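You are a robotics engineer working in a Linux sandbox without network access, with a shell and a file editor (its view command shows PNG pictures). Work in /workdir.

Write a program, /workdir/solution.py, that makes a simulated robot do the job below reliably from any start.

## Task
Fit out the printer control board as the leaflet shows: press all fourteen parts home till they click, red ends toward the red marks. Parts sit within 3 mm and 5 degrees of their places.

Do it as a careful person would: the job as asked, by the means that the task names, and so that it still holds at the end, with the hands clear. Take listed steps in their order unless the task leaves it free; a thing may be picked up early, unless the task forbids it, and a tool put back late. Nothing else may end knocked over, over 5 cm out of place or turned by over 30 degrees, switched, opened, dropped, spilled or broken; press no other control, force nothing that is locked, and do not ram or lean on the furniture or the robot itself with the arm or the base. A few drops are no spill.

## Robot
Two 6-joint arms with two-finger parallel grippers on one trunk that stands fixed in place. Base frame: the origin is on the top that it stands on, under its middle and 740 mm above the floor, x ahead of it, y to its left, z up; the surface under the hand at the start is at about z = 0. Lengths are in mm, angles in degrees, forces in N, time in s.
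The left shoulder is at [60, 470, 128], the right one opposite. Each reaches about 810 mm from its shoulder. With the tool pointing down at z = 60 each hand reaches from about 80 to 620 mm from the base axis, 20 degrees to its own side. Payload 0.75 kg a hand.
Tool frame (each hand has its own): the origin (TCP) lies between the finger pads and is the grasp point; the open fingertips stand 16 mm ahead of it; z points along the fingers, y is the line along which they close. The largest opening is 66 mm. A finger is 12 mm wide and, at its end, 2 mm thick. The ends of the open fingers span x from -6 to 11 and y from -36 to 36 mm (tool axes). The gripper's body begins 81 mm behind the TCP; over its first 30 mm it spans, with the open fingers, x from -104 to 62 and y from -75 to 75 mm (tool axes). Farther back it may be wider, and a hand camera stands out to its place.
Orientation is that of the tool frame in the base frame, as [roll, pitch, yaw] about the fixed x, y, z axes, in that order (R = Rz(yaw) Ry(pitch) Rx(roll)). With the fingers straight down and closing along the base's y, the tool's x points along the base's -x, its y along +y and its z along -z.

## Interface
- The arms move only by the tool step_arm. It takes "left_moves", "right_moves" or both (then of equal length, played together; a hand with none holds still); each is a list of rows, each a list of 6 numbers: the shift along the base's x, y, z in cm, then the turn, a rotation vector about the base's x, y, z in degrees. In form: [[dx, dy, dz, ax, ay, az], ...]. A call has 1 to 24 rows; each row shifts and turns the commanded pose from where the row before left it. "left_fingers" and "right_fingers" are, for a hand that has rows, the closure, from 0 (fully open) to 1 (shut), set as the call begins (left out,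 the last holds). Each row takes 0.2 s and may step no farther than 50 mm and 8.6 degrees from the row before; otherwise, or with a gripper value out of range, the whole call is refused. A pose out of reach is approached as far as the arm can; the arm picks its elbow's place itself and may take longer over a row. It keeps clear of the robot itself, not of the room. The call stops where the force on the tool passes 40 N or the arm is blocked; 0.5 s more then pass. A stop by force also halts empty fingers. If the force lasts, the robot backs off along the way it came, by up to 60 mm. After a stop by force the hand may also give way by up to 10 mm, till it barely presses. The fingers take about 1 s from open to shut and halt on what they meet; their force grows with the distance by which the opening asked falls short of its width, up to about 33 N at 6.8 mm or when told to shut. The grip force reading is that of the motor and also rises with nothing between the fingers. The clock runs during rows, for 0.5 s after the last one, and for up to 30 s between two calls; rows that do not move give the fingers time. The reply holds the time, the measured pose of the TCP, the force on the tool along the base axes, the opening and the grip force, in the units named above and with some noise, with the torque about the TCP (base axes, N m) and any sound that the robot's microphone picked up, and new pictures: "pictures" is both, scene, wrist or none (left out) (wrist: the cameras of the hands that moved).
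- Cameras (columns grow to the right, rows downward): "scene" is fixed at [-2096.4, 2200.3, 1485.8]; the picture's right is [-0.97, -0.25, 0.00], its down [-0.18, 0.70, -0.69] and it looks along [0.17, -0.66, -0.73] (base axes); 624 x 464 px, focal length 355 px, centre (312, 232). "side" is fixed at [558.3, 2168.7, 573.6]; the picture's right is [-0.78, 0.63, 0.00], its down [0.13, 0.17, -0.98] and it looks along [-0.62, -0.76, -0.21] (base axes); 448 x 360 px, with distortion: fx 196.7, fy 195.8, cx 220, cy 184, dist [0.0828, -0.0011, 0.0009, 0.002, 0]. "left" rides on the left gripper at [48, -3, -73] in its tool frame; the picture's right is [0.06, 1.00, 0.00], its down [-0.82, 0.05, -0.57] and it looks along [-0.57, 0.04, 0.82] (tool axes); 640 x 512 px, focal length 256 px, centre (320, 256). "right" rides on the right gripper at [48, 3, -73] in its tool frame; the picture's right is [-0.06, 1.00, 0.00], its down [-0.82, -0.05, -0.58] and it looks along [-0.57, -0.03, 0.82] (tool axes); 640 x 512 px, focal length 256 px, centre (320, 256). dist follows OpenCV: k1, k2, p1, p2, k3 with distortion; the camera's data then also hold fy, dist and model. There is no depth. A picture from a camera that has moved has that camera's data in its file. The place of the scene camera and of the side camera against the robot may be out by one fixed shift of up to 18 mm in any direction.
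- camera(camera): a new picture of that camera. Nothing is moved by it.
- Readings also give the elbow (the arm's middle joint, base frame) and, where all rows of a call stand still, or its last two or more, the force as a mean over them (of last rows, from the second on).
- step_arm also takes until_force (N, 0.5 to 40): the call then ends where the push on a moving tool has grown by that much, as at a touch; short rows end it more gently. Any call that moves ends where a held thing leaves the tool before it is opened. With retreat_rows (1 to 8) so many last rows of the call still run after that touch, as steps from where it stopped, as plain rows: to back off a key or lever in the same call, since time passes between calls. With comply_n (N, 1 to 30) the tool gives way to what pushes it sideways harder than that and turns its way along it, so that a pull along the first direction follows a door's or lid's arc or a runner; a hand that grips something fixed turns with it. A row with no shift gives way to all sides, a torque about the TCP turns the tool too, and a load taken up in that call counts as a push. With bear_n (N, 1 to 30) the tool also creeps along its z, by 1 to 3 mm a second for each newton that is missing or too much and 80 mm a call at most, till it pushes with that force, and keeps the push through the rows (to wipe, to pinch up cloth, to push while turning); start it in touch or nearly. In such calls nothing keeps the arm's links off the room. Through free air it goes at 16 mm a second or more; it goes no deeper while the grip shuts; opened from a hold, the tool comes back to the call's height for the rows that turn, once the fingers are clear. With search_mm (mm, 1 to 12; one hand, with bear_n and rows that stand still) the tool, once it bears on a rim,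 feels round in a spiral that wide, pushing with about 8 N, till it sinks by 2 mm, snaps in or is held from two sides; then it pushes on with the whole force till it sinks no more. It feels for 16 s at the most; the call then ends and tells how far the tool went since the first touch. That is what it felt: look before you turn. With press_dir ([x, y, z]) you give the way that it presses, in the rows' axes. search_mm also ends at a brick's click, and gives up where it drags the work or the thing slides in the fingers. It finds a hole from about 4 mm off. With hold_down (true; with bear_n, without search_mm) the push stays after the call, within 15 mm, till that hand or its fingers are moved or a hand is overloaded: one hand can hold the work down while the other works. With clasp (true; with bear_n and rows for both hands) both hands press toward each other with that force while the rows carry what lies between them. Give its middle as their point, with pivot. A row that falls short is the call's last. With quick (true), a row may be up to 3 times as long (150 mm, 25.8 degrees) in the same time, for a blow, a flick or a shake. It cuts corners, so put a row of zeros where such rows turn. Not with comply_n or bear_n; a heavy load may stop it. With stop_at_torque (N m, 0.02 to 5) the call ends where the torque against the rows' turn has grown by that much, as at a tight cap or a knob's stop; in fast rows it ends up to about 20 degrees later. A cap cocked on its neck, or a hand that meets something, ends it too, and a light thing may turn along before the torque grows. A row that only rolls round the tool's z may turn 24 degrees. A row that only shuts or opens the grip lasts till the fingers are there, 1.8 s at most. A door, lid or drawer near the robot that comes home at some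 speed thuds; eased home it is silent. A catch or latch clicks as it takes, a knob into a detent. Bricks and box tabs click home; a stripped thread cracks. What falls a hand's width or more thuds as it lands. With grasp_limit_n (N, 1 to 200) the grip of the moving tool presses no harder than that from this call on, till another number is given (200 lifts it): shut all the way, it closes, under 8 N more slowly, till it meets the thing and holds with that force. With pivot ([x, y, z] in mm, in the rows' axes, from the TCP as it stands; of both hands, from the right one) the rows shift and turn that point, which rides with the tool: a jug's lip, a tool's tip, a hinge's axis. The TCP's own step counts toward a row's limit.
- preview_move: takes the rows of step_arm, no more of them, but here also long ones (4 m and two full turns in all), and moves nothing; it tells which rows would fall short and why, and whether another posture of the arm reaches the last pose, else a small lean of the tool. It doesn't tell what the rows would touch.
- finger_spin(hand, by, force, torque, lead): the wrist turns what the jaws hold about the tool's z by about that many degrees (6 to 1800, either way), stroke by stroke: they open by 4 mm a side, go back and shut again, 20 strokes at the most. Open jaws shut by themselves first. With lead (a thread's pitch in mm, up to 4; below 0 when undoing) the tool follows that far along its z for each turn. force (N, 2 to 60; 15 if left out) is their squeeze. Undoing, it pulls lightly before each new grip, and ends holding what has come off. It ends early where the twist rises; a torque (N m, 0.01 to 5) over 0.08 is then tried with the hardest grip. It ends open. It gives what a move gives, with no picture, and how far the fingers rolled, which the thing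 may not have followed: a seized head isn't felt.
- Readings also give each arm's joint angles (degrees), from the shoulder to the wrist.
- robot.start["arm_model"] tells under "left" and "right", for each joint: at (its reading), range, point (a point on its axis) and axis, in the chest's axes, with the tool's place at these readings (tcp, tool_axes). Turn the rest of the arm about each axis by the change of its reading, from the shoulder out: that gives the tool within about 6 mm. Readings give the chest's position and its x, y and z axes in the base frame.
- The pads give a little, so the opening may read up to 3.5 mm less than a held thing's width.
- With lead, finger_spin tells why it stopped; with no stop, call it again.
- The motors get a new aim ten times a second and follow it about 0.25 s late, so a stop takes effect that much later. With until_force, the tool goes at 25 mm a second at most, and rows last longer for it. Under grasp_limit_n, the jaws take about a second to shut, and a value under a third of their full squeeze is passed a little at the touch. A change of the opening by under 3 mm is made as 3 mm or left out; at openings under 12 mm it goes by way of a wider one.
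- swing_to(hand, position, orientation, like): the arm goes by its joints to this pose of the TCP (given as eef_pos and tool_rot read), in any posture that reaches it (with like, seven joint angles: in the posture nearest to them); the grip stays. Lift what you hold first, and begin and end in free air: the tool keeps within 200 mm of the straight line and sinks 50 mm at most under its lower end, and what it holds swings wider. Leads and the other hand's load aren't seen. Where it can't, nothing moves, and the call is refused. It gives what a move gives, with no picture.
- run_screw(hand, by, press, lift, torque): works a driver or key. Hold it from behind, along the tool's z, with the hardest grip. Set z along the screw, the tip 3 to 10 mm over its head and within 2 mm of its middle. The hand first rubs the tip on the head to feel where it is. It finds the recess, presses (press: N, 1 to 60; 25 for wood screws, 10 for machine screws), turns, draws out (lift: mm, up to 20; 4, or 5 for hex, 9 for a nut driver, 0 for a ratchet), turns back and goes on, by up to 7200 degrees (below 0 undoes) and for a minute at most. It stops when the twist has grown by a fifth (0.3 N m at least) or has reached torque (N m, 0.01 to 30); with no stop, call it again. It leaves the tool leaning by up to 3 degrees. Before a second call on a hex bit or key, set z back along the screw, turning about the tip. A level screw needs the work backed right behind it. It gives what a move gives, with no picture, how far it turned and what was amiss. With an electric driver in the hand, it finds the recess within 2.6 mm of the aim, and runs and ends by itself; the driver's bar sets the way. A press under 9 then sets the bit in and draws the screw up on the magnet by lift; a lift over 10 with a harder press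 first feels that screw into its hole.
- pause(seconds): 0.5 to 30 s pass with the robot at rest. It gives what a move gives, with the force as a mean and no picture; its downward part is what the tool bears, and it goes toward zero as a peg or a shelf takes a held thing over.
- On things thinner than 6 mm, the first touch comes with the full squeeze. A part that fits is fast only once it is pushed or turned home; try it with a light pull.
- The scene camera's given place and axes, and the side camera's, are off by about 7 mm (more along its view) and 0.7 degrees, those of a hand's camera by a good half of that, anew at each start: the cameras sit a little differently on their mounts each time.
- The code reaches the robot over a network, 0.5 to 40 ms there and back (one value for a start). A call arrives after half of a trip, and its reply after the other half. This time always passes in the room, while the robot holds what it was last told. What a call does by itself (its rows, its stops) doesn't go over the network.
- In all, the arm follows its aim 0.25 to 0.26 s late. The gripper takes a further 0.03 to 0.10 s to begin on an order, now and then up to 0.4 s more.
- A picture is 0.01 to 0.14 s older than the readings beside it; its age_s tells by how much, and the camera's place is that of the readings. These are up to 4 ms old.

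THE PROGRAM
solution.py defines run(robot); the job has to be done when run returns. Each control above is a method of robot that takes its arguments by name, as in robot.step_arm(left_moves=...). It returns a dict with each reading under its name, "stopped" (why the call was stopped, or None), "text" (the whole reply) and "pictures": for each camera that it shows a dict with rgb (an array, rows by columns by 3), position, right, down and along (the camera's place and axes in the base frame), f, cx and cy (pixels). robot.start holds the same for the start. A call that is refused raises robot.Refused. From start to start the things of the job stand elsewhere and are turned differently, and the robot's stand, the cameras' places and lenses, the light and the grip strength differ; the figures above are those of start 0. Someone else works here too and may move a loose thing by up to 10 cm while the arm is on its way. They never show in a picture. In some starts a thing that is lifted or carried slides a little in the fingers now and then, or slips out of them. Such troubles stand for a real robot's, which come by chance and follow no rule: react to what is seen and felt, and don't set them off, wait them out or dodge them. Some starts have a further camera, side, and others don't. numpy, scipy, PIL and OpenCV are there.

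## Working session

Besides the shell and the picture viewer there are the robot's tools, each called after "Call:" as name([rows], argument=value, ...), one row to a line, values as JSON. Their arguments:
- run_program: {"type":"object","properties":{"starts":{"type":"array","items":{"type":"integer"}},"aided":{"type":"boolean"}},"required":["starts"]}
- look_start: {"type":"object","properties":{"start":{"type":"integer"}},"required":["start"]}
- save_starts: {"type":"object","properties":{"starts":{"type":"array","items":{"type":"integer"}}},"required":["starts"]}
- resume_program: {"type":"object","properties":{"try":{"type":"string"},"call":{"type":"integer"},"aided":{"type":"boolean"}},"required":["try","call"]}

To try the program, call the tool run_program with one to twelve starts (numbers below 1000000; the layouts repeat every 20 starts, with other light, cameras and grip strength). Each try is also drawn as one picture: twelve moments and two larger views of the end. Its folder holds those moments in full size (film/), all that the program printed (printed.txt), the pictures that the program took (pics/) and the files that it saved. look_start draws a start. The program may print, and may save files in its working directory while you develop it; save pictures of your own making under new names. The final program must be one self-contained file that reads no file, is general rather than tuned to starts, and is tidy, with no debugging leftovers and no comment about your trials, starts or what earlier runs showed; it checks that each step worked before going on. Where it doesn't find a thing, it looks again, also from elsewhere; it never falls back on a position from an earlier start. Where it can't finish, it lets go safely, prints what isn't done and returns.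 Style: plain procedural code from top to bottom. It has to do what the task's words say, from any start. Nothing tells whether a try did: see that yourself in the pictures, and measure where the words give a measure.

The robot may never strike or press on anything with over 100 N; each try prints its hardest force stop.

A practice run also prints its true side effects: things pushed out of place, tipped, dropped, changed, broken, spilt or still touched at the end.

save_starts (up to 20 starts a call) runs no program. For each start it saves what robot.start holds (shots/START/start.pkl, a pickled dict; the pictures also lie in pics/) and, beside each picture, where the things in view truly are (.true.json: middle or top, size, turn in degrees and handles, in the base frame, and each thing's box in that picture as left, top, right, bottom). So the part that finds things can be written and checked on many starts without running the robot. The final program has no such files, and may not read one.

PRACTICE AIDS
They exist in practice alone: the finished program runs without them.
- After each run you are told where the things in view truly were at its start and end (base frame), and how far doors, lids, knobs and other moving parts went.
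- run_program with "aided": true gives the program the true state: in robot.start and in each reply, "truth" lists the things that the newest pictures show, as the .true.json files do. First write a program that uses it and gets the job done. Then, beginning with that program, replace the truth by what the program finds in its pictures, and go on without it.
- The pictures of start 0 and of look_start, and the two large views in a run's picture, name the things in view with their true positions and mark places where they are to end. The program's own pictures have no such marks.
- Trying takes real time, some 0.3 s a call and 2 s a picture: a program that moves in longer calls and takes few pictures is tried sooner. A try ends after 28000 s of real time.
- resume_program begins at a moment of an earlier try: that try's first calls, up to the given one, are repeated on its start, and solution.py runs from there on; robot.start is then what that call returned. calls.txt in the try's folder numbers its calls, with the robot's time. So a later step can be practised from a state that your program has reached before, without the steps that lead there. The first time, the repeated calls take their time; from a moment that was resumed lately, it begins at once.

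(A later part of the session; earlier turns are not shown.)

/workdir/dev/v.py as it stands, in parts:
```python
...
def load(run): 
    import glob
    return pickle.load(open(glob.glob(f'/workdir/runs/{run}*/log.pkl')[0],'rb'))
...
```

View /tmp/a.png

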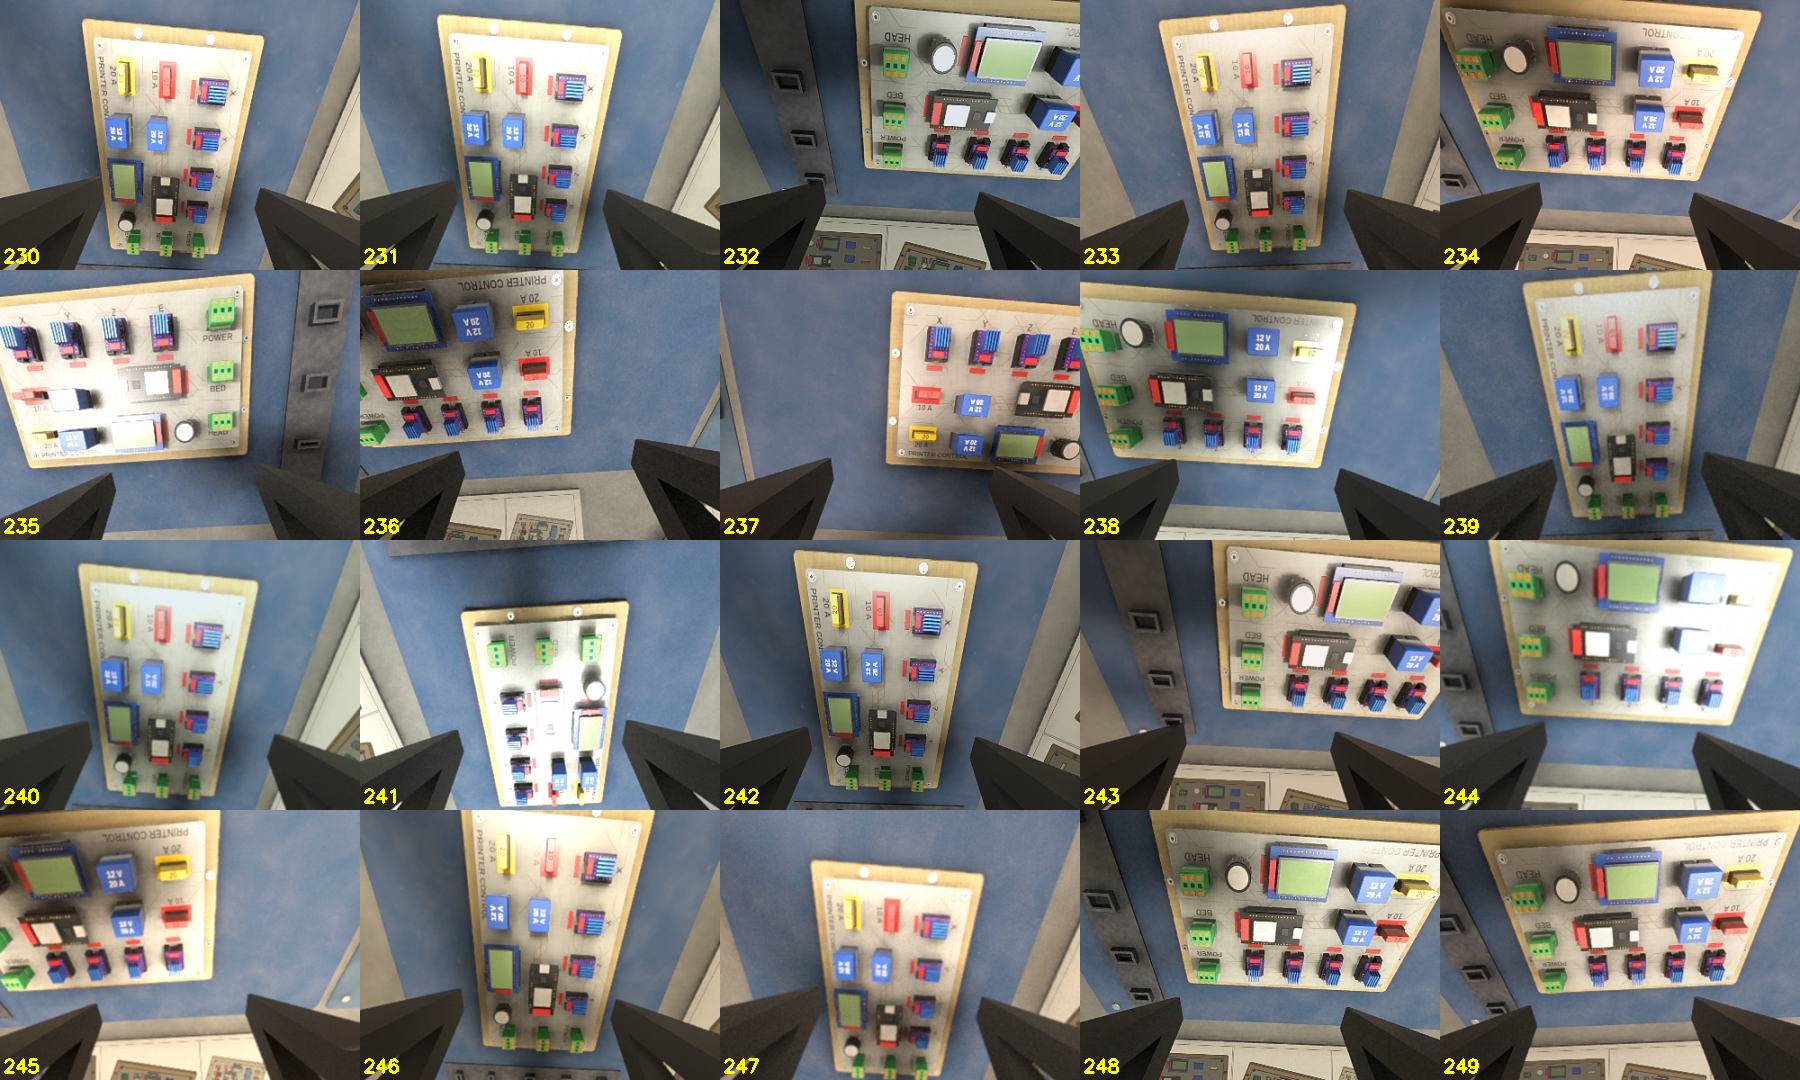

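```bash
cd /workdir; python3 - <<'E'
import glob,os,cv2,numpy as np,json,re
rows=[]
for d in sorted(glob.glob('runs/039_*')+glob.glob('runs/040_*')):
    fs=sorted([f for f in glob.glob(d+'/pics/*.png') if 'scene' not in f and 'side' not in f],key=lambda f:int(os.path.basename(f).split('_')[0]))
    ps=[json.load(open(f[:-3]+'json')) for f in fs]
    z=[(np.array(p['position'])+np.array([p['right'],p['down'],p['along']]).T@np.array([0,-14,98.]))[2] for p in ps]
    s=''.join('l' if t<22 else 'm' if t<72 else '.' for t in z)
    for m in re.finditer(r'lm?\.(?!.{0,3}$)|lmm\.{4,}(?=m)',s):
        i=m.start(); row=[]
        for f in fs[i-1:i+7]:
            im=cv2.resize(cv2.imread(f)[60:330,150:490],(225,180),interpolation=cv2.INTER_AREA); cv2.putText(im,d[-3:]+' '+os.path.basename(f)[:5],(3,174),0,0.5,(0,255,255),2); row.append(im)
        rows.append(np.hstack(row))
print(len(rows)); cv2.imwrite('/tmp/a.png',np.vstack(rows))
E
```

```text
14
```

View /tmp/a.png

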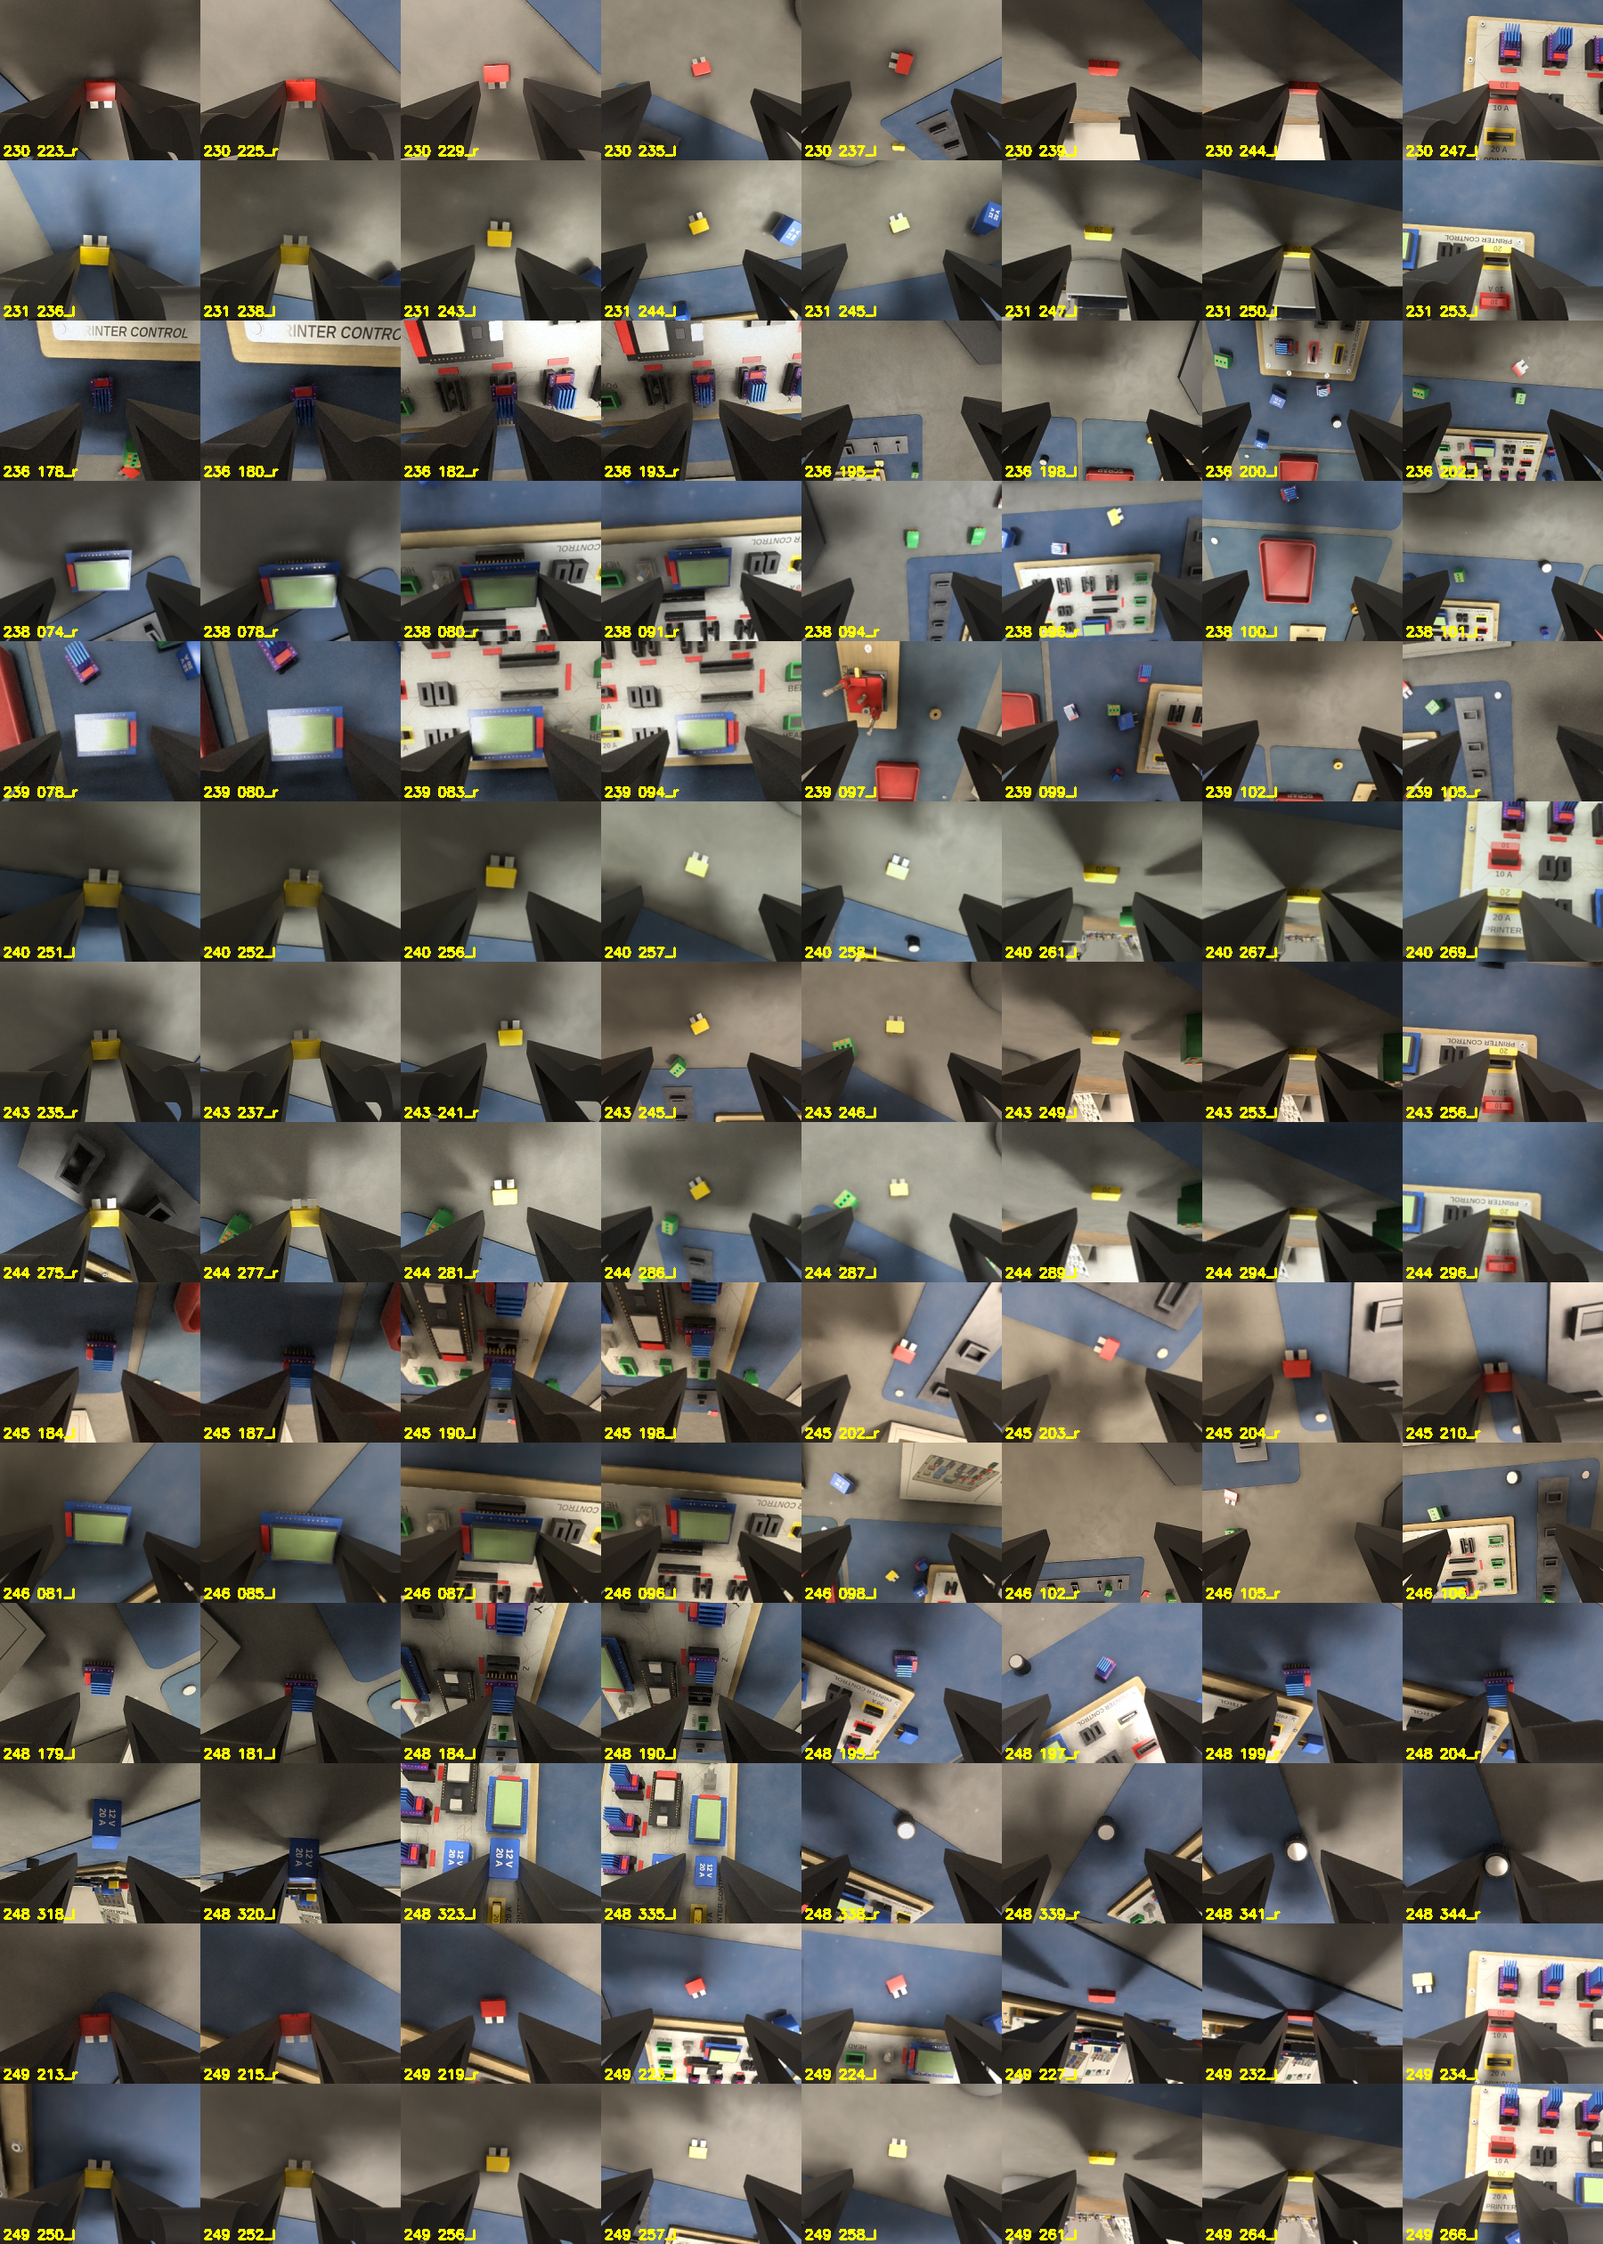

